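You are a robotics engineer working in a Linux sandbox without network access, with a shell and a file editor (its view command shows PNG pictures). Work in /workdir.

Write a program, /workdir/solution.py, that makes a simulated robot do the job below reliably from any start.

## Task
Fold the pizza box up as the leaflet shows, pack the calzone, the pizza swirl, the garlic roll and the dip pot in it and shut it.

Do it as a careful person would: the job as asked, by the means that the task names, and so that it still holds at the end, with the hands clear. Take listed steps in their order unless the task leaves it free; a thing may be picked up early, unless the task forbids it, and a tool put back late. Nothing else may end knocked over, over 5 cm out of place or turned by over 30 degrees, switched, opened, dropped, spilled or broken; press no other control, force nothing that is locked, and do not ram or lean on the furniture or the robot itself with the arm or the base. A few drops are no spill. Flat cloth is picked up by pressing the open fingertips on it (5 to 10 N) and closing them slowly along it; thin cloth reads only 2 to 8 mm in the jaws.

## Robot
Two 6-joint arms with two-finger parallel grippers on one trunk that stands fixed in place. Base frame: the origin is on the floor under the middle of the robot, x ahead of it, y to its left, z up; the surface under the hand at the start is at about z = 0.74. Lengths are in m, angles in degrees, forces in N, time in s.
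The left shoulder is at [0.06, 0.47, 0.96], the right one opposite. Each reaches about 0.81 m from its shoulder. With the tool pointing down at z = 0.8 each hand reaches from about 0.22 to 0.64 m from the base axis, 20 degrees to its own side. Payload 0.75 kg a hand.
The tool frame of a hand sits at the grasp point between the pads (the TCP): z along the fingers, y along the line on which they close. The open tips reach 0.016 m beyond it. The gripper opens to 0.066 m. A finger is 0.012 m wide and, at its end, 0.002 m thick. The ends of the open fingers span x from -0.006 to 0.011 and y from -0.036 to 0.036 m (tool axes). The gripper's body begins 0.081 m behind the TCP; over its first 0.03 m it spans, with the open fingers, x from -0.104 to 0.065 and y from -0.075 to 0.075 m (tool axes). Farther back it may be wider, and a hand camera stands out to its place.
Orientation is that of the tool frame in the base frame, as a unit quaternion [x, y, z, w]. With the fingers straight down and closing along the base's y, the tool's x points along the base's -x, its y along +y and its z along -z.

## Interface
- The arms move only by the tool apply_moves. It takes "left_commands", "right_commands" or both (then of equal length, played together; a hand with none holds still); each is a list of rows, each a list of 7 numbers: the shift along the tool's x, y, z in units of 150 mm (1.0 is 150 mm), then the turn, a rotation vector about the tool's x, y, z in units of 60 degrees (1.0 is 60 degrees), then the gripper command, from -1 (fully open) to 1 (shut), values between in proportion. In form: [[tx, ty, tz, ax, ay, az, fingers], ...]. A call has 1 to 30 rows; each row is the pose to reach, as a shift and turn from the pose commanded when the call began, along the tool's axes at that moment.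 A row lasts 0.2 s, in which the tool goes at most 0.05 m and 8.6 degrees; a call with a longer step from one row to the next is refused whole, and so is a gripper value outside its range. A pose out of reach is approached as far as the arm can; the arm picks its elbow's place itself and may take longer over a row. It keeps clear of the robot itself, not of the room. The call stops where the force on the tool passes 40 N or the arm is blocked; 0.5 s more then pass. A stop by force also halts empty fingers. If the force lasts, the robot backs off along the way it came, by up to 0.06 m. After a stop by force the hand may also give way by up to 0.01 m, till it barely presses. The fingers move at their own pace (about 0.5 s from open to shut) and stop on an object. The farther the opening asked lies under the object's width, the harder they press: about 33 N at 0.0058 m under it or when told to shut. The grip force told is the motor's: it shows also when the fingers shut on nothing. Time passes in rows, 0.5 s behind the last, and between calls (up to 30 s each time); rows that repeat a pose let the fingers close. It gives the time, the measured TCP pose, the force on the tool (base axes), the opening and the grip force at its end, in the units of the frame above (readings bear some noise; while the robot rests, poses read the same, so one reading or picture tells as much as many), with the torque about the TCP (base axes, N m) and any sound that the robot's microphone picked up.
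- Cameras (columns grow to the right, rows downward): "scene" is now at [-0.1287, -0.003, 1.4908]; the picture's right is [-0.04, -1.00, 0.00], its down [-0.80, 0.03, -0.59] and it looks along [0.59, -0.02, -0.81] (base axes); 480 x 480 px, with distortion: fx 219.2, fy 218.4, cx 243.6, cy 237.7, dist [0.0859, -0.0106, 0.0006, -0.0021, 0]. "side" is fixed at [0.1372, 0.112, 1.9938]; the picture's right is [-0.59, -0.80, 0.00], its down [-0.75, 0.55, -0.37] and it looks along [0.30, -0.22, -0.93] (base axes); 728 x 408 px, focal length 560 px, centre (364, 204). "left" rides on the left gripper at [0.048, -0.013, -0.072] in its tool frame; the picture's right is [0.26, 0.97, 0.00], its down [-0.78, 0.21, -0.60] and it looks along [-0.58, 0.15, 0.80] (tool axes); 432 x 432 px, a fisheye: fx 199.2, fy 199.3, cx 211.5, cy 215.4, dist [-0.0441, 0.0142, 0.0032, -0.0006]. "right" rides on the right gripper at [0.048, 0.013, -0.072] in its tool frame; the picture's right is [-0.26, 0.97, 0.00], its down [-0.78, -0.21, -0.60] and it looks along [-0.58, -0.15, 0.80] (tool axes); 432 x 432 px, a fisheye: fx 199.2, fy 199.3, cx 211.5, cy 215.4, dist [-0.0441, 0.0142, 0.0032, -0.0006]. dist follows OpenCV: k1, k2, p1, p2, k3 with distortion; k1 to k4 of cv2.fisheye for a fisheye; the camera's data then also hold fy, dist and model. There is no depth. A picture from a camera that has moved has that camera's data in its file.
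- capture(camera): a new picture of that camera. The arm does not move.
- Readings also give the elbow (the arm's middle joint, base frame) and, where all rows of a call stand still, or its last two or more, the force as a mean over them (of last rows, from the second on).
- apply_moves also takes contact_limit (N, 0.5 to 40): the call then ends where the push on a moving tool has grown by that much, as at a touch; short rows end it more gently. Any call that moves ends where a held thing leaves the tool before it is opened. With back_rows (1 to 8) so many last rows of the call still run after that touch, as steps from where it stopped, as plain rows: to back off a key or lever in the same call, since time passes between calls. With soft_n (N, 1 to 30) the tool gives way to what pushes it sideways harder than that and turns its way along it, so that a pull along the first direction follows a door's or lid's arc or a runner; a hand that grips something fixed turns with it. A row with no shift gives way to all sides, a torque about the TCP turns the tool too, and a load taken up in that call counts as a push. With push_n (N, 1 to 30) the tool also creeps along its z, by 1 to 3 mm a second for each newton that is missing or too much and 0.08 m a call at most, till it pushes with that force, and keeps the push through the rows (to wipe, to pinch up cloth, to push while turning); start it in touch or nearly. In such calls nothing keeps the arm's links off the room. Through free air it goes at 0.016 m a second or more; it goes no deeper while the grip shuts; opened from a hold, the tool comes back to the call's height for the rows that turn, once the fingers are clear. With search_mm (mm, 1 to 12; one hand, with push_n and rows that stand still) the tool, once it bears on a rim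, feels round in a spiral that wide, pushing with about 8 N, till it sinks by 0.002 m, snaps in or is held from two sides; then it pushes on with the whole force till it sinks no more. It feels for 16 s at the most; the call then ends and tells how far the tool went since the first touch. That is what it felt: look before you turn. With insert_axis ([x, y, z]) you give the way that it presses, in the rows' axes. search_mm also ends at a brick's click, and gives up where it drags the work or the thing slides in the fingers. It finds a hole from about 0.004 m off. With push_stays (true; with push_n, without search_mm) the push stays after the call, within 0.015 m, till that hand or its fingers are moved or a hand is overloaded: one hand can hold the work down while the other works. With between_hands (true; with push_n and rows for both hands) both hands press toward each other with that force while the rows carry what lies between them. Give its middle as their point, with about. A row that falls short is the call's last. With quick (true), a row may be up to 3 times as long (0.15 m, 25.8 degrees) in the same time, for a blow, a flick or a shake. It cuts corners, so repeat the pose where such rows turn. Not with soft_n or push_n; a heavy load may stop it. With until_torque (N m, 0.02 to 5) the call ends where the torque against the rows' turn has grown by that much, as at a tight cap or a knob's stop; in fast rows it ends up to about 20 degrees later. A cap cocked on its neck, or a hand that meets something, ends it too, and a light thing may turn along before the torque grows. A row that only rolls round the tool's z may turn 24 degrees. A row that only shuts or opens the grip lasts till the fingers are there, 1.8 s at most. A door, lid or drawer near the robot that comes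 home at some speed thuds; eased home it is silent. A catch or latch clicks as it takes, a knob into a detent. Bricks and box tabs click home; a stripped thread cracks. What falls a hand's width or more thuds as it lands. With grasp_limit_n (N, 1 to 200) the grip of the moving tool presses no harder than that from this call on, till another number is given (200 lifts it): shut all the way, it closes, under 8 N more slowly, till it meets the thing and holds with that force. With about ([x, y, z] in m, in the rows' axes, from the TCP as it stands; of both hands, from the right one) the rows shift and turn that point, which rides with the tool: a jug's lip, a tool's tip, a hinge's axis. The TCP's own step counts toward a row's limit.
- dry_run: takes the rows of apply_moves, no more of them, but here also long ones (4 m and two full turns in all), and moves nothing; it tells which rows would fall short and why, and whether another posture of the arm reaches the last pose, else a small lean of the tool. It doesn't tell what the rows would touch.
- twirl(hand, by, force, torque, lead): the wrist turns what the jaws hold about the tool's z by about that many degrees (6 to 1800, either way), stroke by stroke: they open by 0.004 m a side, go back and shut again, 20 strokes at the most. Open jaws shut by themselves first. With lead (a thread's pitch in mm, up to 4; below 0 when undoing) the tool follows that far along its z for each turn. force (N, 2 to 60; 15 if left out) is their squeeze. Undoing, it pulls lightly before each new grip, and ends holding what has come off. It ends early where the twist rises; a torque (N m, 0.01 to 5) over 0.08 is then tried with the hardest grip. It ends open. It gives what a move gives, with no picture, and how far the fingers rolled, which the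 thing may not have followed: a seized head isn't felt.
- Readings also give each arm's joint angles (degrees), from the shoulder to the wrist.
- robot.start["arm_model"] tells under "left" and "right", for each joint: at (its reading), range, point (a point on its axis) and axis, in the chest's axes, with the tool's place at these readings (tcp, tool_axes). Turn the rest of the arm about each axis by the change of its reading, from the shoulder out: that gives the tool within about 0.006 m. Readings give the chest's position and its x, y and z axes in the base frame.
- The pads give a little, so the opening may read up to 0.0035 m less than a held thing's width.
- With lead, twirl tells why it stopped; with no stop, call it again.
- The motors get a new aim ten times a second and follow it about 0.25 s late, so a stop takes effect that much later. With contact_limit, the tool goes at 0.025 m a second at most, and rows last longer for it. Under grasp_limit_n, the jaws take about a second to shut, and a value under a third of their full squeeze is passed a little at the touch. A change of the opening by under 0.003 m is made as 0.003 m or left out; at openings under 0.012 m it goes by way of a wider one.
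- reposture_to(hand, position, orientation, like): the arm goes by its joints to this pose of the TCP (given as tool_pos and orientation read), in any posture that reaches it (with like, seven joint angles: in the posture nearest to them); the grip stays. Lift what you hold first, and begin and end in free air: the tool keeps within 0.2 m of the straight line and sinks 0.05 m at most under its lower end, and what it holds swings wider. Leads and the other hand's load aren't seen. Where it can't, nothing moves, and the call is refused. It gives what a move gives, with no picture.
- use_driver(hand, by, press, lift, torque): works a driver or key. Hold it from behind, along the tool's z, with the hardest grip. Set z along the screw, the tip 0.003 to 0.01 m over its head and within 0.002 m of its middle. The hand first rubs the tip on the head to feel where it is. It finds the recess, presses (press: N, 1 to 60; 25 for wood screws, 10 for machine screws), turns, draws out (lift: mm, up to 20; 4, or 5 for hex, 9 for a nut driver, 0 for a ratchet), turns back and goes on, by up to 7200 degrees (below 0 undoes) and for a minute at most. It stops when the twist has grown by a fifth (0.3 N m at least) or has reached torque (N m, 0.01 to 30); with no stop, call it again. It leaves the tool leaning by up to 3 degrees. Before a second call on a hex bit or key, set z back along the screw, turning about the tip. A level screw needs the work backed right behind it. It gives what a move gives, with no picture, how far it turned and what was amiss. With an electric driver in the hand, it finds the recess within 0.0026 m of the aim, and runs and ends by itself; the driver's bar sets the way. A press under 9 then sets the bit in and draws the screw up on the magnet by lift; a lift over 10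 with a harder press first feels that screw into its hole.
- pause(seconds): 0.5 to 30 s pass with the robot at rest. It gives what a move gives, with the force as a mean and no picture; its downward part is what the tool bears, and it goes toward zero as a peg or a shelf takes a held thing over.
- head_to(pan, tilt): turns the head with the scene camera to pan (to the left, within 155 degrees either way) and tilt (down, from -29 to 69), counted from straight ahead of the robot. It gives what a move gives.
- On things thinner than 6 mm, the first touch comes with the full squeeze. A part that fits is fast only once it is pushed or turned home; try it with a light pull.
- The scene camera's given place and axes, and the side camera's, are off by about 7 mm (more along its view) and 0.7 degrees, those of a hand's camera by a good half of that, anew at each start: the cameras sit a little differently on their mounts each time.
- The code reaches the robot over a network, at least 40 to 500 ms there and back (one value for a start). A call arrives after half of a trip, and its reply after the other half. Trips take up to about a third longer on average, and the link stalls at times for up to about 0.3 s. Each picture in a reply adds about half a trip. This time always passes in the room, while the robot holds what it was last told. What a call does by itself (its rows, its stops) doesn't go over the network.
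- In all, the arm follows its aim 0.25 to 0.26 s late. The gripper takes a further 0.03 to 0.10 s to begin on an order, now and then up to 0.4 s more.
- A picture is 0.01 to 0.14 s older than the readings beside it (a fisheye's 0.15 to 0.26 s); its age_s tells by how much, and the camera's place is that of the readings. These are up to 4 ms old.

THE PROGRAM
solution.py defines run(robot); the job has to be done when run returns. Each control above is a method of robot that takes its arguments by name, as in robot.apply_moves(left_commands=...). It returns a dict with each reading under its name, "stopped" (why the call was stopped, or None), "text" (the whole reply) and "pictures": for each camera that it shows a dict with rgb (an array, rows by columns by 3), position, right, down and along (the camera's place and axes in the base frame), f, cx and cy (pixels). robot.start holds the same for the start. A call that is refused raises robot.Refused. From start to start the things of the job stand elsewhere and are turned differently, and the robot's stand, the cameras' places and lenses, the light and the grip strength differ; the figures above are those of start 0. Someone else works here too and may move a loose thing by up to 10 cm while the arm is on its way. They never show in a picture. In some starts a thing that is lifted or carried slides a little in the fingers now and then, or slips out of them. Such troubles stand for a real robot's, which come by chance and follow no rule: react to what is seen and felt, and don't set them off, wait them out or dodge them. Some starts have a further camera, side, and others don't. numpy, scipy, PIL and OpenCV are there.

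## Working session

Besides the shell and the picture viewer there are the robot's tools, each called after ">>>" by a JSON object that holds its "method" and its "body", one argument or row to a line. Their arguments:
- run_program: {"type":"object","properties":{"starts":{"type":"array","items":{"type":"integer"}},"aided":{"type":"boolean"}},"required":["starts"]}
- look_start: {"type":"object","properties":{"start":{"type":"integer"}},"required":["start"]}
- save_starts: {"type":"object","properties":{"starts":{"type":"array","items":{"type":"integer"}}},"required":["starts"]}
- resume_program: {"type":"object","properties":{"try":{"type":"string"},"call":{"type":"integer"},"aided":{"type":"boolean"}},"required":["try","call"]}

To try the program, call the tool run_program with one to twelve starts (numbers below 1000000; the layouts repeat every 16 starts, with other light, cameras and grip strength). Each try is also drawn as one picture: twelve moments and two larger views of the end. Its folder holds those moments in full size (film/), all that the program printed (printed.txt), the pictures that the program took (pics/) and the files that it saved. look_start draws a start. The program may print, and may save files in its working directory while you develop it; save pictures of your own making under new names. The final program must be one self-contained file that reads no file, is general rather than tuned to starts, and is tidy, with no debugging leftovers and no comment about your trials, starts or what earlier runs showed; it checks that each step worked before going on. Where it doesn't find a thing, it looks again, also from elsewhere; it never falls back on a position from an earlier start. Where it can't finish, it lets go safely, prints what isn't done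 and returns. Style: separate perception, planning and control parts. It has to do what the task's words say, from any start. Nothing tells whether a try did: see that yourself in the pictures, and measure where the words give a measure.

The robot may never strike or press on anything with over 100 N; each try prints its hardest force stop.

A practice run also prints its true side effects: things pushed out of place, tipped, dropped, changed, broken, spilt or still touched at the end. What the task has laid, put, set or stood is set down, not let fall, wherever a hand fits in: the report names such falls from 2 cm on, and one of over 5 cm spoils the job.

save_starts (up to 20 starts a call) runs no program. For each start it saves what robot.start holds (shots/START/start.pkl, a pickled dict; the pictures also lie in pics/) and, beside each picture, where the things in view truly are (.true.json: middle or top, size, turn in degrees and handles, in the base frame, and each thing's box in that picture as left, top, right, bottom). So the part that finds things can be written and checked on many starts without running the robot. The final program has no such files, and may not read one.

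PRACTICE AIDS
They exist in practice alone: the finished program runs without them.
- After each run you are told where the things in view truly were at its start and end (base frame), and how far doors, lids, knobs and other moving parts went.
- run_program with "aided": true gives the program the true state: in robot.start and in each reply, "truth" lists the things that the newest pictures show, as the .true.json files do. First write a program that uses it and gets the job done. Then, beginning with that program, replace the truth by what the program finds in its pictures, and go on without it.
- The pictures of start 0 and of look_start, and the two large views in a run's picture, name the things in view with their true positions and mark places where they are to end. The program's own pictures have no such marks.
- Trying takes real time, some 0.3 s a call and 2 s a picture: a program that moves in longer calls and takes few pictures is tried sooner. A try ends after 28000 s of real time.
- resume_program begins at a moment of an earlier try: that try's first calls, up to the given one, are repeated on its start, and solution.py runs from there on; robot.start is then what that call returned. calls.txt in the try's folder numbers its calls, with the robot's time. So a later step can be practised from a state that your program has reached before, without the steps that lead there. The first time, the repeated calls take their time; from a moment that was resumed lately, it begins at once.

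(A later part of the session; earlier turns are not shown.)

```bash
cd /workdir; cat src/plans.py
```

```text
from food import *

# ---------------------------------------------------------------------------
# Planning: the tool's poses in each manoeuvre
# ---------------------------------------------------------------------------

OPEN = 66.0
DOWN = np.diag([-1.0, 1.0, -1.0])
CREASE_MOMENT = 140.0
HAND = np.array([(x, y, z) for x in (-28, 28) for y in (-75, 75) for z in (-81, -125)]
                + [(-104, y, z) for y in (-22, 22) for z in (-81, -125)]
                + [(65, y, z) for y in (-20, 20) for z in (-60, -100)]
                + [(x, y, -225) for x in (-40, 40) for y in (-40, 40)], float)


def fingertip(side=0, width=0.0):
    """The end of a finger's inner face in the tool frame; side 0 is between the two."""
    return np.array([2.5, side * width / 2, 16.0])


@dataclass
class Aim:
    """A tool frame, a jaw opening, and the wrench to exert there (about the TCP, N and N m)."""

    frame: Frame
    width: float
    wrench: np.ndarray = field(default_factory=lambda: np.zeros(6))

    @staticmethod
    def tip_at(point, R, width, side=0, force=(0, 0, 0)):
        return Aim(Frame(R, point - R @ fingertip(side, width)), width).pushing(force, point)

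    def pushing(self, force, point=None):
        lever = self.frame.R @ fingertip() if point is None else point - self.frame.p
        return replace(self, wrench=self.wrench + np.r_[force, np.cross(lever / 1000, force)])

    def shifted(self, shift):
        return Aim(self.frame.shifted(shift), self.width)

    def backed(self, distance):
        return self.shifted(-distance * self.frame.R[:, 2])

    def opened(self, width):
        return Aim(self.frame, width)

    def hull(self):
        fingers = [(2.5, side * (self.width / 2 + out), z) for side in (-1, 1) for out, z in ((2, 16), (10, -10), (18, -35), (32, -60))]
        return self.frame(np.r_[fingers, HAND])

    def way_to(self, other, step, swing):
        shift, vector = other.frame.p - self.frame.p, turn_vector(other.frame.R @ self.frame.R.T)
        count = max(1, math.ceil(norm(shift) / step), math.ceil(norm(vector) / swing))
        return [Aim(Frame(turn(vector * s) @ self.frame.R, self.frame.p + shift * s),
                    self.width + (other.width - self.width) * s,
                    self.wrench + (other.wrench - self.wrench) * s)
                for s in np.arange(1, count + 1) / count]


def pointing(z, y):
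    """Tool axes with the fingers along z, closing along y."""
    z = unit(z)
    y = unit(y - z * (y @ z))
    return np.c_[np.cross(y, z), y, z]


def leaning(box, tilt, roll=0.0):
    """The tool leaning towards the box's front; unrolled, it closes across the box with its camera below."""
    return box.frame.R @ turn(-X * tilt) @ pointing(-Z, X) @ turn(Z * roll)


class Manoeuvre:
    """The poses of one piece of work on a box; `option` is one of the ways in which it can be done."""

    OPTIONS = (0,)

    def __init__(self, box, option, name=None):
        self.box, self.option, self.name = box, option, name

    def poses(self):
        """The aims that the left and the right arm pass through."""
        return [], []

    def footing(self):
        """Points that need the table under them."""
        return []

    def states(self):
        """The shapes that the box takes on the table."""
        return [self.box]


class Slide(Manoeuvre):
    """Both open fingertips of the right hand on the base, to drag the blank."""

    def aim(self, press=0.0):
        return Aim.tip_at(self.box.frame([0, -10, CARD]), leaning(self.box, 0, 180), OPEN, force=-Z * press)

    def hover(self):
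        return self.aim().shifted(Z * 100)

    def poses(self):
        return [], [self.aim()]


class Straddle(Manoeuvre):
    """The right hand astride a crease, slanted along it: the inner finger on the parent panel's side."""

    OPTIONS = (0, 10, -10, 20, -20)

    def __init__(self, box, option, name, along=0.0):
        super().__init__(box, option, name)
        self.crease, self.length = box.crease(name) @ Frame(p=Y * along), PANELS[name].length
        self.outer = 1 if name.startswith("near") else -1

    def orientation(self, lean):
        return self.crease.R @ turn(-Y * lean) @ turn(-X * self.option) @ pointing(-Z, self.outer * X)

    def standing(self, inside, lean, width, height=0.0, press=0.0, push=0.0, share=0.0):
        """The inner fingertip on the parent panel; the outer one pushes inward and bears a share of the press."""
        point = self.crease([-inside, 0, CARD / 2 + height])
        aim = Aim.tip_at(point, self.orientation(lean), width, -self.outer, -Z * press * (1 - share))
        return aim.pushing(-push * self.crease.R[:, 0] - Z * press * share, aim.frame(fingertip(self.outer, width)))

    def on_flap(self, angle, radius, lean, width, side, press=0.0):
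        """One fingertip on its face of the flap (side 1 is the outer one)."""
        point = self.crease(turn(-Y * angle) @ [radius, 0, -side * CARD / 2])
        return Aim.tip_at(point, self.orientation(lean), width, side * self.outer, -Z * press)

    def gripping(self, angle, depth, lean=None, press=0.0):
        """The flap between the jaws; where the tool leans less than the flap, the jaws part just enough."""
        lean = angle - 90 if lean is None else lean
        gap = (depth + 5) * sin(angle - 90 - lean)
        aim = self.on_flap(angle, self.length - depth, lean, CARD + gap, 1, press)
        return aim if gap > 1 else replace(aim, width=0)

    def hover(self):
        return self.standing(18, 0, OPEN, 100)

    def poses(self):
        return [], [self.gripping(90, 20)]


class Handle(Straddle):
    """The grip that steadies the box while its front is folded: on the near side, leaning away from the left hand."""

    OPTIONS = (20,)

    def __init__(self, box, option=20, name="near side"):
        super().__init__(box, option, name, 58)

    def held(self, lift=0.0):
        return self.gripping(90, 20).shifted(Z * lift)


class Lever(Straddle):
    """Prising a flap off the table, with the hand square to the crease."""

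    OPTIONS = (0,)

    def poses(self):
        return [], [self.hover(), self.standing(18, 0, OPEN), self.standing(18, 16, 60), self.standing(18, 33, 50)]

    def footing(self):
        return [self.crease([-18, 0, 0]), self.crease([self.length + 2, 0, 0])]


class Overfold(Straddle):
    """Folding a flap far enough past upright for it to spring back to upright."""

    DEPTH, GOAL = 14.0, 146.0

    def way(self):
        return [self.gripping(angle, self.DEPTH, min(angle - 90, 50), 15 * ((angle - 85) / (self.GOAL - 85)) ** 2)
                for angle in np.linspace(90, self.GOAL, 12)]

    def poses(self):
        return [], [self.hover(), self.gripping(80, self.DEPTH)] + self.way()[1::2]

    def footing(self):
        return [self.crease([10, 0, 0])]


class Ear(Manoeuvre):
    """The upright right hand on both faces of an ear, while the left one holds the blank down."""

    def __init__(self, box, option, name):
        super().__init__(box, option, name)
        crease = box.crease(name)
        self.up = np.sign(crease.R[2, 1])
        self.hinge, self.out = crease([0, self.up * 8.5, 0]), unit(crease.R[:, 0] * [1, 1, 0])
        self.goal = 163.0 if "front" in name else 175.0
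        self.anchor = box.frame([-72 if name == "far front ear" else 72, 185, CARD])

    def aim(self, angle, width, roll=0.0, press=0.0):
        along = turn(-Z * self.up * angle) @ self.out
        R = turn(-Z * self.up * roll) @ pointing(-Z, np.cross(along, Z))
        return Aim.tip_at(self.hinge + along * (PANELS[self.name].length - 17), R, width, force=-Z * press)

    def hold(self):
        return Aim.tip_at(self.anchor, leaning(self.box, 28), 0)

    def poses(self):
        return [self.hold()], [self.aim(angle, 0) for angle in (-40, 0, 45, 90, 135, self.goal)]

    def footing(self):
        return [self.anchor]


class Scoop(Manoeuvre):
    """The lower finger of the open left hand lifts the front, while the right hand tips the box to let it under."""

    ACROSS, LIFT = -57.0, 62.0

    def finger(self, point, tilt):
        R = leaning(self.box, tilt, -90)
        return Aim.tip_at(point, R, OPEN, int(np.sign(R[:, 1] @ self.box.frame.R[:, 1])))

    def under(self, along, height):
        return self.finger(self.box.frame([self.ACROSS, along, height]), 42)

    def behind(self, wall, tilt=42):
        return self.finger(self.box.folded(front_wall=wall).placements()["front wall"]([self.ACROSS, 132.5, 0]), tilt)

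    def extent(self):
        """How far the front reaches out."""
        at, back = self.box.placements(), self.box.frame.inverse()
        return max(back(at[name]([0, end, 0]))[1] for name, end in (("wall top", 148), ("inner wall", 201)))

    def way(self):
        """In front of the edge, under it, and on up towards the front wall."""
        edge = self.extent()
        return [self.under(edge + 21, 18), self.under(edge - 27, 16), self.under(edge - 41, min(34, edge - 128))]

    def hover(self):
        return self.under(190, 110)

    def poses(self):
        left = [self.hover(), *self.way(), self.behind(45), self.behind(90)]
        return left, [Handle(self.box).held(lift) for lift in (0, self.LIFT)]


class RollOver(Scoop):
    """One left fingertip behind the front wall and the other behind the inner wall, rolling both over the ears."""

    KEYS = [(45, 14, 30, 50, 0), (60, 14, 32, 52, 20), (75, 14, 32, 52, 50), (90, 16, 32, 50, 55), (90, 45, 32, 50, 50),
            (90, 70, 32, 42), (90, 90, 33, 25), (90, 105, 34, 10), (90, 120, 35, 0), (90, 140, 37, 0)]

    def aim(self, wall, top, radius, tilt, width=None, share=1.0):
        """Without a given width, the jaws open just so far that the outer finger backs the front wall."""
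        first = min(max(top / 2, top - 10), 90)
        at = self.box.folded(front_wall=wall, wall_top=first, inner_wall=top - first).placements()
        inner, hinge = at["inner wall"]([self.ACROSS, 151.3 + radius, 0]), at["front wall"]([self.ACROSS, 96.5, 0])
        R = leaning(self.box, tilt, -90)
        side = -int(np.sign(R[:, 1] @ self.box.frame.R[:, 1]))
        across, normal = -side * R[:, 1], at["front wall"].R[:, 2]
        push = at["inner wall"].R[:, 2] * CREASE_MOMENT / (radius + 3) * share
        if width is not None:
            return Aim.tip_at(inner, R, width, side, push)
        width = (hinge - inner) @ normal / (across @ normal)
        lever = norm(inner + across * width - hinge) if tilt > 91 - wall else 46
        lack = CREASE_MOMENT * share - np.cross(inner - hinge, push) @ self.box.frame.R[:, 0]
        return Aim.tip_at(inner, R, width, side, push).pushing(normal * max(lack, 0) / lever,
                                                               hinge + at["front wall"].R[:, 1] * lever)

    def entry(self):
        return self.aim(*self.KEYS[0]).shifted(self.box.frame.R @ [0, 38, 8])

    def hover(self):
        return self.under(150, 125)

    def poses(self):
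        return [self.entry(), *[self.aim(*key) for key in self.KEYS[::2]], Seat(self.box, 0).around(10)], [Handle(self.box).held()]

    def states(self):
        return [self.box.folded(front_wall=min(self.box.angles["front wall"], 45))]


class Seat(Manoeuvre):
    """Squeezing the rolled wall until its tabs find their slots, and pressing them in from above."""

    def around(self, width, height=9.0):
        R = leaning(self.box, 0, -90)
        side = int(np.sign(R[:, 1] @ self.box.frame.R[:, 1]))
        return Aim.tip_at(self.box.frame([Scoop.ACROSS, 99, height]), R, width, side)

    def on_top(self):
        return Aim.tip_at(self.box.frame([-20, 90, 52.5]), leaning(self.box, 0, 180), 0)

    def hover(self):
        return self.around(OPEN, 130)

    def poses(self):
        return [], [self.around(10), self.on_top()]


class LidLift(Manoeuvre):
    """The right hand on the flap, creasing the back wall, the lid and the flap, while the left one holds the base."""

    DEPTH = 18.0
    KEYS = [(0, 0, 70), (30, 8, 50), (60, 8, 25), (91, 8, 5), (91, 38, -15), (88, 22, 0), (60, 16, 45), (35, 5, 129), (46, 15, 76)]
    DWELL = (KEYS[4], KEYS[7])

    def aim(self, wall, lid, flap):
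        return Straddle(self.box.folded(back_wall=wall, lid=lid), 0, "flap").gripping(flap, self.DEPTH)

    def hold(self):
        return Aim.tip_at(self.box.frame([-30, 20, CARD]), leaning(self.box, 38, -90), 0)

    def poses(self):
        return [self.hold()], [self.aim(*key) for key in self.KEYS]


class Closing(Manoeuvre):
    """The right hand pushes the lid over and then backs the box; the left one tucks the flap in."""

    TUCK = [(70, 80), (71, 92), (72, 102), (73, 112), (77, 112), (80, 110)]

    def hold(self):
        return Aim.tip_at(self.box.frame([-35, 93, 51.5]), leaning(self.box, 38, -90), 0)

    def hover(self):
        return self.hold().backed(90)

    def on_lid(self, wall, lid):
        point = self.box.folded(back_wall=wall, lid=lid).placements()["lid"]([20, -239, 0])
        return Aim.tip_at(point, self.box.frame.R @ turn(X * np.interp(wall, [40, 90], [65, 55])) @ DOWN, 0)

    def backstop(self, gap, rise=0.0):
        return Aim.tip_at(self.box.frame([-15, -98 - gap, 40 + rise]), self.box.frame.R @ turn(X * 50) @ DOWN, 0)

    def corner(self, lid, flap, tilt=None, width=None):
        """One left fingertip on the lid and the other on the flap, or else with the given tilt and opening."""
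        at = self.box.folded(back_wall=90, lid=lid, flap=flap).placements()
        upper = at["lid"]([-15, -295, 0])
        if tilt is None:
            span = (at["flap"]([-15, -350, 0]) - upper) @ self.box.frame.R
            tilt, width = atan2(-span[2], span[1]), norm(span)
        R = leaning(self.box, tilt, -90)
        return Aim.tip_at(upper, R, width, int(np.sign(-R[:, 1] @ self.box.frame.R[:, 1])))

    def poses(self):
        left = [self.hold(), self.corner(69, 74, 8, 62).shifted(Z * 40), self.corner(73, 112), self.corner(90, 90, 8, 62)]
        return left, [self.on_lid(*key) for key in ((42, 14), (65, 14), (90, 14), (90, 68))] + [self.backstop(1), self.backstop(30, 40)]


def holding(tilt, bank=0.0):
    """The tool's frame from the foot of a piece of food, heading along x, with the fingertips just off the ground."""
    R = turn(X * bank) @ turn(-Y * tilt) @ DOWN
    lowest = min((R @ [x, y, 16])[2] for x in (-6, 11) for y in (-30, 30))
    return Frame(R, -(R @ [2.5, 0, 8]) * [1, 1, 0] + Z * (0.5 - lowest))


class Packing(Manoeuvre):
    """The left hand setting the food down; each slot has its place in the box, the tool's heading and its tilt."""

    SLOTS = {"calzone": (38, 24, 0, 20), "pizza swirl": (-35, 36, 10, 20),
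             "garlic roll": (-35, -35, 15, 33), "dip pot": (32, -53, 15, 33)}

    def aim(self, food, hold, height, width):
        across, along, heading, _ = self.SLOTS[food]
        return Aim(self.box.frame @ Frame(turn(Z * (heading - 90)), [across, along, CARD + height]) @ hold, width)

    def hover(self):
        return Aim.tip_at(self.box.frame([0, 70, 130]), leaning(self.box, 10), OPEN)

    def poses(self):
        return [self.aim(food, holding(slot[3]), height, 56) for food, slot in self.SLOTS.items() for height in (0, 70)], []


@dataclass
class Picking:
    """The left hand round a piece of food, leaning as it will in the box."""

    place: Frame
    hold: Frame

    def aim(self):
        return Aim(self.place @ self.hold, OPEN)

    def hover(self):
        return self.aim().backed(70).shifted(Z * 20)


# ---------------------------------------------------------------------------
# Planning: where on the table a manoeuvre is done
# ---------------------------------------------------------------------------


class Planner:
    """Rates places for the box, given as rows of x, y and yaw, by the least margin in millimetres that they leave."""

    AMPLE = 25.0

    def __init__(self, room, shoulders):
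        self.room, self.shoulders = room, shoulders

    @staticmethod
    def carried(points, places, anchored=True):
        """Points of a box at the origin, for the box at each place."""
        points, angle = np.reshape(points, (-1, 3)), np.radians(places[:, 2:])
        x = np.cos(angle) * points[:, 0] - np.sin(angle) * points[:, 1] + places[:, :1] * anchored
        y = np.sin(angle) * points[:, 0] + np.cos(angle) * points[:, 1] + places[:, 1:2] * anchored
        return np.stack([x, y, np.broadcast_to(points[:, 2], x.shape)], -1)

    @staticmethod
    def reach(shoulder, wrists, fingers, jaws):
        """The margin to the stretched and the folded arm and to the wrist's limits; `jaws` is None if they may flip."""
        def dot(a, b):
            return (a * b).sum(-1)

        def angle(a, b, axis):
            return np.abs(np.degrees(np.arctan2(dot(np.cross(a, b), axis), dot(a, b))))

        away = wrists - shoulder
        level, distance = np.hypot(away[..., 0], away[..., 1]), np.linalg.norm(away, axis=-1)
        slope = link_slopes(away)[1]
        forearm = away * [1, 1, 0] * (np.cos(slope) / level)[..., None] + Z * np.sin(slope)[..., None]
        bend, pitch = np.degrees(np.arccos(np.clip(dot(forearm, fingers), -1, 1))), np.cross(forearm, fingers)
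        margins = [585 - distance, distance - 230, 3 * (bend - 7), 3 * (126 - bend), 150 - angle(np.cross(Z, away), pitch, forearm)]
        return np.minimum.reduce(margins + ([] if jaws is None else [2 * (170 - angle(pitch, jaws, fingers))]))

    def parts(self, manoeuvre, places):
        corners = [frame(np.c_[PANELS[name].outline, np.zeros(len(PANELS[name].outline))])
                   for box in manoeuvre.states() for name, frame in box.placements().items()]
        footing = manoeuvre.footing() + [manoeuvre.box.frame([x, y, 0]) for x in (-70, 70) for y in (-140, 70)]
        parts = [self.room.clearance(self.carried(np.vstack(corners), places)) + 5, self.room.support(self.carried(footing, places)) + 10]
        for shoulder, aims in zip(self.shoulders, manoeuvre.poses()):
            if aims:
                parts.append(self.room.clearance(self.carried([aim.hull() for aim in aims], places)) + 5)
                fingers, jaws = (self.carried([aim.frame.R[:, i] for aim in aims], places, False) for i in (2, 1))
                wrists = self.carried([aim.backed(WRIST).frame.p for aim in aims], places)
                parts.append(self.reach(shoulder, wrists, fingers, None if isinstance(manoeuvre, Ear) else jaws))
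        return np.array([part.min(1) for part in parts])

    def margins(self, kind, name, box, places):
        """For each option of a kind of manoeuvre, the margin at each place."""
        origin = replace(box, frame=Frame(p=Z * TABLE))
        return np.array([self.parts(kind(origin, option, name), places).min(0) for option in kind.OPTIONS])

    def rate(self, work, box, places):
        return np.min([self.margins(kind, name, box, places).max(0) for kind, name in work], 0)

    def manoeuvre(self, kind, name, box):
        """The manoeuvre for the box where it is, with the first option that leaves ample margin, or the best."""
        margins = self.margins(kind, name, box, box.place[None])[:, 0]
        return kind(box, kind.OPTIONS[np.minimum(margins, self.AMPLE).argmax()], name)

    def best_place(self, work, box, may_turn=True):
        """The box at the best place for a list of manoeuvres, and the margin there."""
        yaws = np.arange(-36, 37, 6) if may_turn else [box.yaw]
        places = np.stack(np.meshgrid(np.arange(240, 501, 20), np.arange(-380, -39, 20), yaws), -1).reshape(-1, 3)
        for steps in ([7, 7, 2 * may_turn], None):
            margins = self.rate(work, box, places)
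            merit = np.minimum(margins, 1.8 * self.AMPLE) - np.linalg.norm((places - box.place) * [1, 1, 3], axis=1) / 25
            best = merit.argmax()
            if steps:
                places = places[best] + steps * np.stack(np.meshgrid(*[np.arange(-2, 3)] * 3), -1).reshape(-1, 3)
        return box.at(places[best]), margins[best]

    @staticmethod
    def above(points, things, radius):
        """How far points stay beside or above upright cylinders with these tops."""
        apart = points[..., None, :] - things
        return np.maximum(np.hypot(apart[..., 0], apart[..., 1]) - radius, apart[..., 2]).min(-1)

    def headroom(self, aims, box):
        """For each aim, how far the hand stays from the room and above the box."""
        hulls, rim = np.array([aim.hull() for aim in aims]), placed(box, Edges.PANEL[::3], Edges.POINT[::3])
        return np.minimum(self.above(hulls, rim, 35), self.room.clearance(hulls)).min(-1)

    def picking(self, food, places, box):
        """The way to take a piece of food that is in reach and clear of the platform, the box and the other pieces."""
        place, shoulder, least = places[food], self.shoulders[0], Packing.SLOTS[food][3]
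        heading = atan2(*(place.p - shoulder)[1::-1])
        if food == "calzone":
            heading += (place.yaw - heading + 90) % 180 - 90
        rim = placed(box, Edges.PANEL[::3], Edges.POINT[::3])
        others = np.array([Z * -1e3] + [other.p + Z * 24 for name, other in places.items() if name != food])

        def plan(swing, tilt, bank):
            return Picking(Frame(turn(Z * (heading + swing)), place.p), holding(tilt, bank))

        def worth(option):
            aims = plan(*option).aim(), plan(*option).hover()
            hull, axes = aims[0].hull(), np.array([aim.frame.R for aim in aims])
            reach = self.reach(shoulder, np.array([aim.backed(WRIST).frame.p for aim in aims]), axes[..., 2], axes[..., 1])
            margins = [reach, self.room.platform(hull) + 5, self.above(hull, others, 25), self.above(hull, rim, 8), [10]]
            return np.concatenate(margins).min() - np.abs(np.subtract(option, [0, least, 0])) @ [0.05, 0.1, 0.25]

        swings = (0, -10, 10) if food == "calzone" else range(-60, 61, 15)
        return plan(*max(product(swings, range(least, 48, 3), (0, -6, -12, -18)), key=worth))


def overviews(arm, box, name, headings=(90, 270)):
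    """Aims high above a crease, from which the hand's camera looks both ways along it."""
    crease = box.crease(name)
    away = (crease([25, 0, 0]) - arm.shoulder) * [1, 1, 0]
    point = (arm.shoulder + away * min(1, 540 / norm(away))) * [1, 1, 0] + Z * (TABLE + 190)
    found = []
    for heading in headings:
        for offset in (0, 20, -20):
            aim = Aim(Frame(turn(Z * (crease.yaw + heading + offset)) @ DOWN, point), OPEN)
            q = arm.posture(aim.frame)
            if q is not None and abs(q[5]) < 170:
                found.append((-abs(q[5] - arm.wanted[5]), aim))
                break
    return [aim for _, aim in sorted(found, key=lambda item: item[0])]


def lookout(arm, point):
    """An aim from which the hand's camera looks down on a point, or as near to that as the arm reaches."""
    away = (point - arm.shoulder) * [1, 1, 0]
    over = (arm.shoulder + unit(away) * np.clip(norm(away) - 10, 260, 545)) * [1, 1, 0] + Z * (TABLE + 155)
    return Aim(Frame(turn(Z * atan2(away[1], away[0])) @ DOWN, over), OPEN)


def calibration_poses(arm, blank, room, count=10):
    """Tool frames from which a hand's camera sees the blank, in postures as unlike each other as can be."""
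    random, found = np.random.default_rng(1), []
    along, lean = ((-220, 60), (-30, 30)) if arm.name == "right" else ((-40, 100), (-50, 5))
    for _ in range(20000):
        target = blank.frame([random.uniform(-30, 30), random.uniform(*along), 0])
        R = turn(X * random.uniform(*lean)) @ turn(Y * random.uniform(-30, 25)) @ turn(Z * random.uniform(-150, 150)) @ DOWN
        sight = R @ arm.seat.R[:, 2]
        aim = Aim(Frame(R, target + sight / sight[2] * random.uniform(200, 260) - R @ arm.seat.p), OPEN)
        if (sight[2] < -0.6 and aim.hull()[:, 2].min() > TABLE + 105 and room.clearance(aim.hull()).min() > 60
                and 270 < norm(aim.backed(WRIST).frame.p - arm.shoulder) < 560):
            q = arm.posture(aim.frame)
            if q is not None and 18 < q[4] < 115 and abs(q[3]) < 90 and abs(q[5]) < 160:
                found.append((q, aim))
        if len(found) == 120:
            break
    if len(found) < count:
        raise Failure(f"the {arm.name} hand cannot look at the blank")
    postures, chosen = np.array([q for q, _ in found]) / [15, 15, 20, 25, 20, 60], [0]
    while len(chosen) < count:
        chosen.append(int(np.linalg.norm(postures[:, None] - postures[chosen], axis=2).min(1).argmax()))
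    return [found[i][1] for i in sorted(chosen, key=lambda i: postures[i, 5])]
```

```bash
cd /workdir; sed -n 1,300p src/job.py
```

```text
from control import *

# ---------------------------------------------------------------------------
# Control: moving about, looking, and shifting the box
# ---------------------------------------------------------------------------


class Workplace:
    """The two arms, what is known of the room and the box, and the moves that every step needs."""

    def __init__(self, robot):
        self.robot = robot
        self.arms = self.left, self.right = Arm(robot, "left"), Arm(robot, "right")
        self.box = self.room = self.planner = self.eye = None
        self.food = {}

    def parking(self, arm):
        return Aim.tip_at(np.array([330, 490 * np.sign(arm.shoulder[1]), TABLE + 280]), DOWN, OPEN)

    def scene(self):
        picture = self.robot.capture(camera="scene")["pictures"]["scene"]
        return View(picture, self.eye or stated_frame(picture))

    def discover(self):
        """Find the blank and the room with the scene camera."""
        for pan, tilt in ((-12, 54), (0, 48), (-25, 58)):
            self.robot.head_to(pan=pan, tilt=tilt)
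            self.eye = None
            view = self.scene()
            self.box = find_blank(view)
            count, share = support(self.box, [view])
            if count > 150 and share > 0.6:
                self.room = survey(view, self.box)
                self.planner = Planner(self.room, [arm.shoulder for arm in self.arms])
                return view
        raise Failure("the flat box is not in sight")

    def prepare(self):
        """Survey the table, and calibrate the arms and the cameras on the flat blank."""
        for arm in self.arms:
            arm.fly(self.parking(arm))
        for _ in range(3):
            self.discover()
            shots = []
            for arm in self.arms:
                shots.append([])
                for aim in calibration_poses(arm, self.box, self.room):
                    self.travel(arm, aim)
                    arm.learn()
                    shots[-1].append(arm.shoot())
                self.park(arm)
            view = self.scene()
            if norm(find_blank(view).place - self.box.place) > 4:
                continue
            fits, blank, agreeing = calibrate(shots, self.box)
            if agreeing >= 0.7:
                for arm, fit in zip(self.arms, fits):
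                    arm.calibrate(*fit)
                view.frame = blank.frame @ self.box.frame.inverse() @ view.frame
                resect(view, blank, [10] * 3 + [0.7] * 3)
                self.box, self.eye = blank, view.frame
                self.room = self.planner.room = survey(view, blank)
                return
        raise Failure("the cameras' pictures of the blank do not agree")

    def travel(self, arm, aim):
        """Fly to an aim, by way of higher points where the direct way is not clear."""
        def raised(end, height):
            return end.shifted(Z * max(0, TABLE + height - end.frame.p[2])).opened(aim.width)

        needed, best = min(25, self.planner.headroom([arm.aim, aim], self.box).min() - 5), (-np.inf, None)
        routes = [[]] + [[raised(arm.aim, height), raised(aim, height)] for height in (140, 210, 290)]
        for route in routes + [[route[0], self.parking(arm).opened(aim.width), route[1]] for route in routes[1:]]:
            path, angles = [], [arm.wanted]
            for point in route + [aim]:
                leg = arm.flight(point, angles[-1])
                if leg is None:
                    break
                path, angles = path + leg[0], angles + leg[1]
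            else:
                best = max(best, (self.planner.headroom(path, self.box).min(), (path, angles[1:])), key=lambda way: way[0])
                if best[0] >= needed:
                    break
        if best[0] < min(needed, 0):
            raise Failure(f"the {arm.name} arm has no clear way to {np.round(aim.frame.p)}")
        arm.play(*best[1], 0)
        arm.realign()

    def park(self, arm):
        if norm(arm.aim.frame.p - self.parking(arm).frame.p) > 30:
            self.travel(arm, self.parking(arm))

    def withdraw(self, arm):
        """Let go of whatever the hand holds or presses, and back out along the fingers."""
        arm.engaged = False
        if norm(arm.aim.frame.p - self.parking(arm).frame.p) < 30:
            return
        arm.restart(arm.aim.width, arm.commanded)
        with suppress(Failure):
            arm.move(arm.aim.opened(min(OPEN, arm.width + 16) if arm.width > 1 else 0), hold=3)
        for way in ([arm.aim.backed(30), arm.aim.backed(60).shifted(Z * 30)], [arm.aim.shifted(Z * 70)]):
            with suppress(Failure):
                return arm.move(*way)

    def clear(self):
        """Both hands off the work and out of the scene camera's way."""
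        for arm in self.arms:
            self.withdraw(arm)
        for arm in self.arms:
            self.park(arm)

    def look(self, views):
        """Update the box from pictures; where it is not in them, find it from the head and fail."""
        found = track(self.box, views) or track(self.box, views, wide=True)
        if found is None:
            self.clear()
            self.box = track(replace(self.box, unsure={}), [self.scene()], wide=True) or self.box
            raise Failure("the box is not where it was")
        self.box = found

    def make_way(self, arm):
        for other in self.arms:
            if other is not arm and not other.engaged:
                self.park(other)

    def inspect(self, name):
        """See from above how far a crease is folded, if that is not known."""
        if name in self.box.unsure:
            self.make_way(self.right)
            views = []
            for aim in self.overviews(name):
                self.travel(self.right, aim)
                views.append(self.right.view())
            self.look(views)

    def overviews(self, name):
        return overviews(self.right, self.box, name)

    def approach(self, arm, kind, name=None, work=None, hover=lambda plan: plan.hover()):
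        """Get the box to a place that suits a manoeuvre and the hand over it; the manoeuvre, from a fresh look."""
        work = [(kind, name)] if work is None else work
        for _ in range(5):
            self.station(work)
            self.make_way(arm)
            self.travel(arm, hover(self.planner.manoeuvre(kind, name, self.box)))
            arm.learn()
            before = self.box
            self.look([arm.view()])
            if norm((self.box.place - before.place) * [1, 1, 3]) < 45 and self.better_place(work) is None:
                return self.planner.manoeuvre(kind, name, self.box)
        raise Failure("the box does not stay where it is needed")

    def handles(self):
        return [name for name in ("near side", "far side") if self.box.angles[name] > 65]

    def better_place(self, work, held=False):
        """The box at a place that suits the work clearly better than its own, if that leaves little margin."""
        margin = self.planner.rate(work, self.box, self.box.place[None])[0] if work else np.inf
        if margin < (Planner.AMPLE if held else 12):
            goal, best = self.planner.best_place(work, self.box, held or bool(self.handles()))
            if best > margin + (3 if held else 7):
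                return goal
        return None

    def station(self, work):
        """Move the box if the work cannot well be done where it is."""
        goal = self.better_place(work)
        if goal is None:
            return
        self.unhold()
        if self.handles():
            ends = np.array([self.box.place, goal.place])
            name = max(self.handles(), key=lambda name: self.planner.margins(Straddle, name, self.box, ends).min(1).max())
            self.carry(self.approach(self.right, Straddle, name, work=[]), goal)
            self.right.move(self.right.aim.shifted(-Z * 3))
            self.unpinch()
        else:
            self.slide(self.approach(self.right, Slide, work=[]), Slide(goal, 0))

    def carry(self, grip, goal):
        """Take the box by a side and draw it to a place."""
        self.pinch(grip, 20, 0)
        self.right.reach(self.right.aim.shifted(Z * 3), type(grip)(goal, grip.option, grip.name).gripping(90, 20).shifted(Z * 3))
        self.box = goal

    def slide(self, start, goal):
        arm = self.right
        arm.reach(start.aim().shifted(Z * 8))
        arm.move(start.aim(), start.aim(18), step=3, hold=3)
        arm.move(goal.aim(18), step=8, hold=2)
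        arm.move(goal.aim(), goal.aim().shifted(Z * 5), goal.hover())
        self.box = goal.box

    def pinch(self, grip, depth, lean):
        """Take a raised flap between the right hand's fingers, bringing it in line with them."""
        arm, angle, radius = self.right, self.box.angles[grip.name], grip.length - depth

        def around(angle, play):
            return grip.on_flap(angle, radius, lean, CARD + depth * sin(abs(90 + lean - angle)) + play, -1)

        wide = around(angle, 20)
        wide = wide.shifted(-10 * grip.outer * wide.frame.R[:, 1])
        arm.reach(wide.backed(depth + 15))
        arm.reach(wide, step=12)
        arm.move(*[around(a, 4) for a in np.linspace(angle, 90 + lean, 5)], around(90 + lean, 0).opened(0),
                 hold=4, grasp_limit_n=200)
        if arm.sensed("finger_force") < 15:
            arm.grip(14, 3)
            arm.grip(0, 5)
        self.check_pinch()
        arm.engaged = True

    def check_pinch(self):
        if not 0.8 < self.right.width < 7:
            raise Failure("the right hand does not hold the card")

    def unpinch(self):
        self.right.move(self.right.aim.opened(24), hold=4)
        self.right.move(self.right.aim.backed(60))
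        self.right.engaged = False

    def hold(self, aim, press):
        """Keep the box in place with the left hand's shut fingers."""
        self.travel(self.left, aim.shifted(Z * 80))
        self.left.reach(aim.shifted(Z * 8))
        self.left.move(aim, aim.pushing(-Z * press), step=3, hold=2)
        self.left.engaged = True

    def unhold(self):
        if self.left.engaged:
            self.left.move(self.left.aim.shifted(Z * 3), self.left.aim.shifted(Z * 80))
            self.left.engaged = False


# ---------------------------------------------------------------------------
# Control: the steps of the job
# ---------------------------------------------------------------------------

EARS = ("near back ear", "far back ear", "near front ear", "far front ear")
FRONT = {"front wall": (0, 99), "curl": (0, 96)}
LID = {"back wall": (0, 96), "lid": (0, 96), "flap": (20, 120)}


class Job(Workplace):
    """Each step looks at what is there, does what is still missing and looks again."""

    def lever(self, plan):
        """With the inner fingertip as the pivot, draw the flap's edge up along the outer finger."""
        arm, angle = self.right, self.box.angles[plan.name]
        self.box, low = self.box.loosened({plan.name: (max(angle - 6, 0), min(angle + 54, 100))}), angle < 12
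        reach = plan.length * cos(angle) + CARD / 2 * sin(angle)
        inside = min(18, OPEN - 4 - reach)
        width, floor = reach + inside + 4, plan.length + 1 if low else 20
        lean, press, share = -atan2(CARD, width) if low else -1.5, 22, 0.3 * low
        arm.reach(plan.standing(inside, lean, width, 12 + plan.length * sin(angle)))
        arm.reach(plan.standing(inside, lean, width, 6), step=10)
        arm.move(plan.standing(inside, lean, width), plan.standing(inside, lean, width, -1, press, 0, share), step=3, hold=3)
        press *= np.clip(28 / max(arm.force[2], 1), 0.9, 1.6)
        arm.move(replace(plan.standing(inside, lean, width, -1, press, 4, share), width=floor), hold=5, grasp_limit_n=11)
        inside, grip = min(inside, -plan.crease.inverse()(arm.tip(-plan.outer))[0]), 11
        with suppress(Failure):
            for lean in np.arange(0, 28.1, 2.5 if low else 4):
                arm.move(replace(plan.standing(inside, lean, arm.width, -1, press, 4), width=floor),
                         swing=1.3 if low else 2, hold=0, grasp_limit_n=grip)
                press += np.clip(1.4 * min(24 - arm.force[2], 29 - norm(arm.force)), -8, 14)
                inside, grip = inside + 0.6, float(np.clip(0.8 * arm.force[2], grip, 18))
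                if arm.width < floor + 0.7:
                    press = min(press, 16)
                    if low:
                        break
            arm.wait(3)
        lean, width = max(lean - 2, 0), min(OPEN, max(arm.width + 14, 50))
        with suppress(Failure):
            arm.move(plan.standing(inside, lean, arm.width, 1), hold=0)
        with suppress(Failure):
            arm.move(plan.standing(inside, lean, width, 2), plan.standing(inside, lean / 2, width, 8), step=4, hold=0)
        arm.move(plan.standing(inside, 0, width, 15 + plan.length), hold=0)

    def overfold(self, name, seconds):
        arm = self.right
        self.approach(arm, Straddle, name, [])
        goal = self.better_place([(Overfold, name)], held=True) or self.box
        plan = self.planner.manoeuvre(Overfold, name, goal)
        grip = Overfold(self.box, plan.option, name)
        self.travel(arm, grip.hover())
        end = name.split()[0]
        nearby = {f"{end} front ear": (-60, 15), f"{end} back ear": (-60, 15), f"{end} wing": (0, 21)}
        self.box = self.box.loosened({name: (40, 106)} | (nearby if name.endswith("side") else {}))
        self.pinch(grip, plan.DEPTH, -8)
        arm.move(plan.gripping(85, plan.DEPTH))
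        self.box = self.box.at(goal.place)
        self.check_pinch()
        arm.move(*plan.way())
        arm.wait(seconds)
        arm.move(*plan.way()[::-1])
        self.box = self.box.folded(**{name: 88}).loosened({name: (61, 106)})
        self.unpinch()

    def prise(self, name):
        """Lever a flap up until the fingers can take it."""
```

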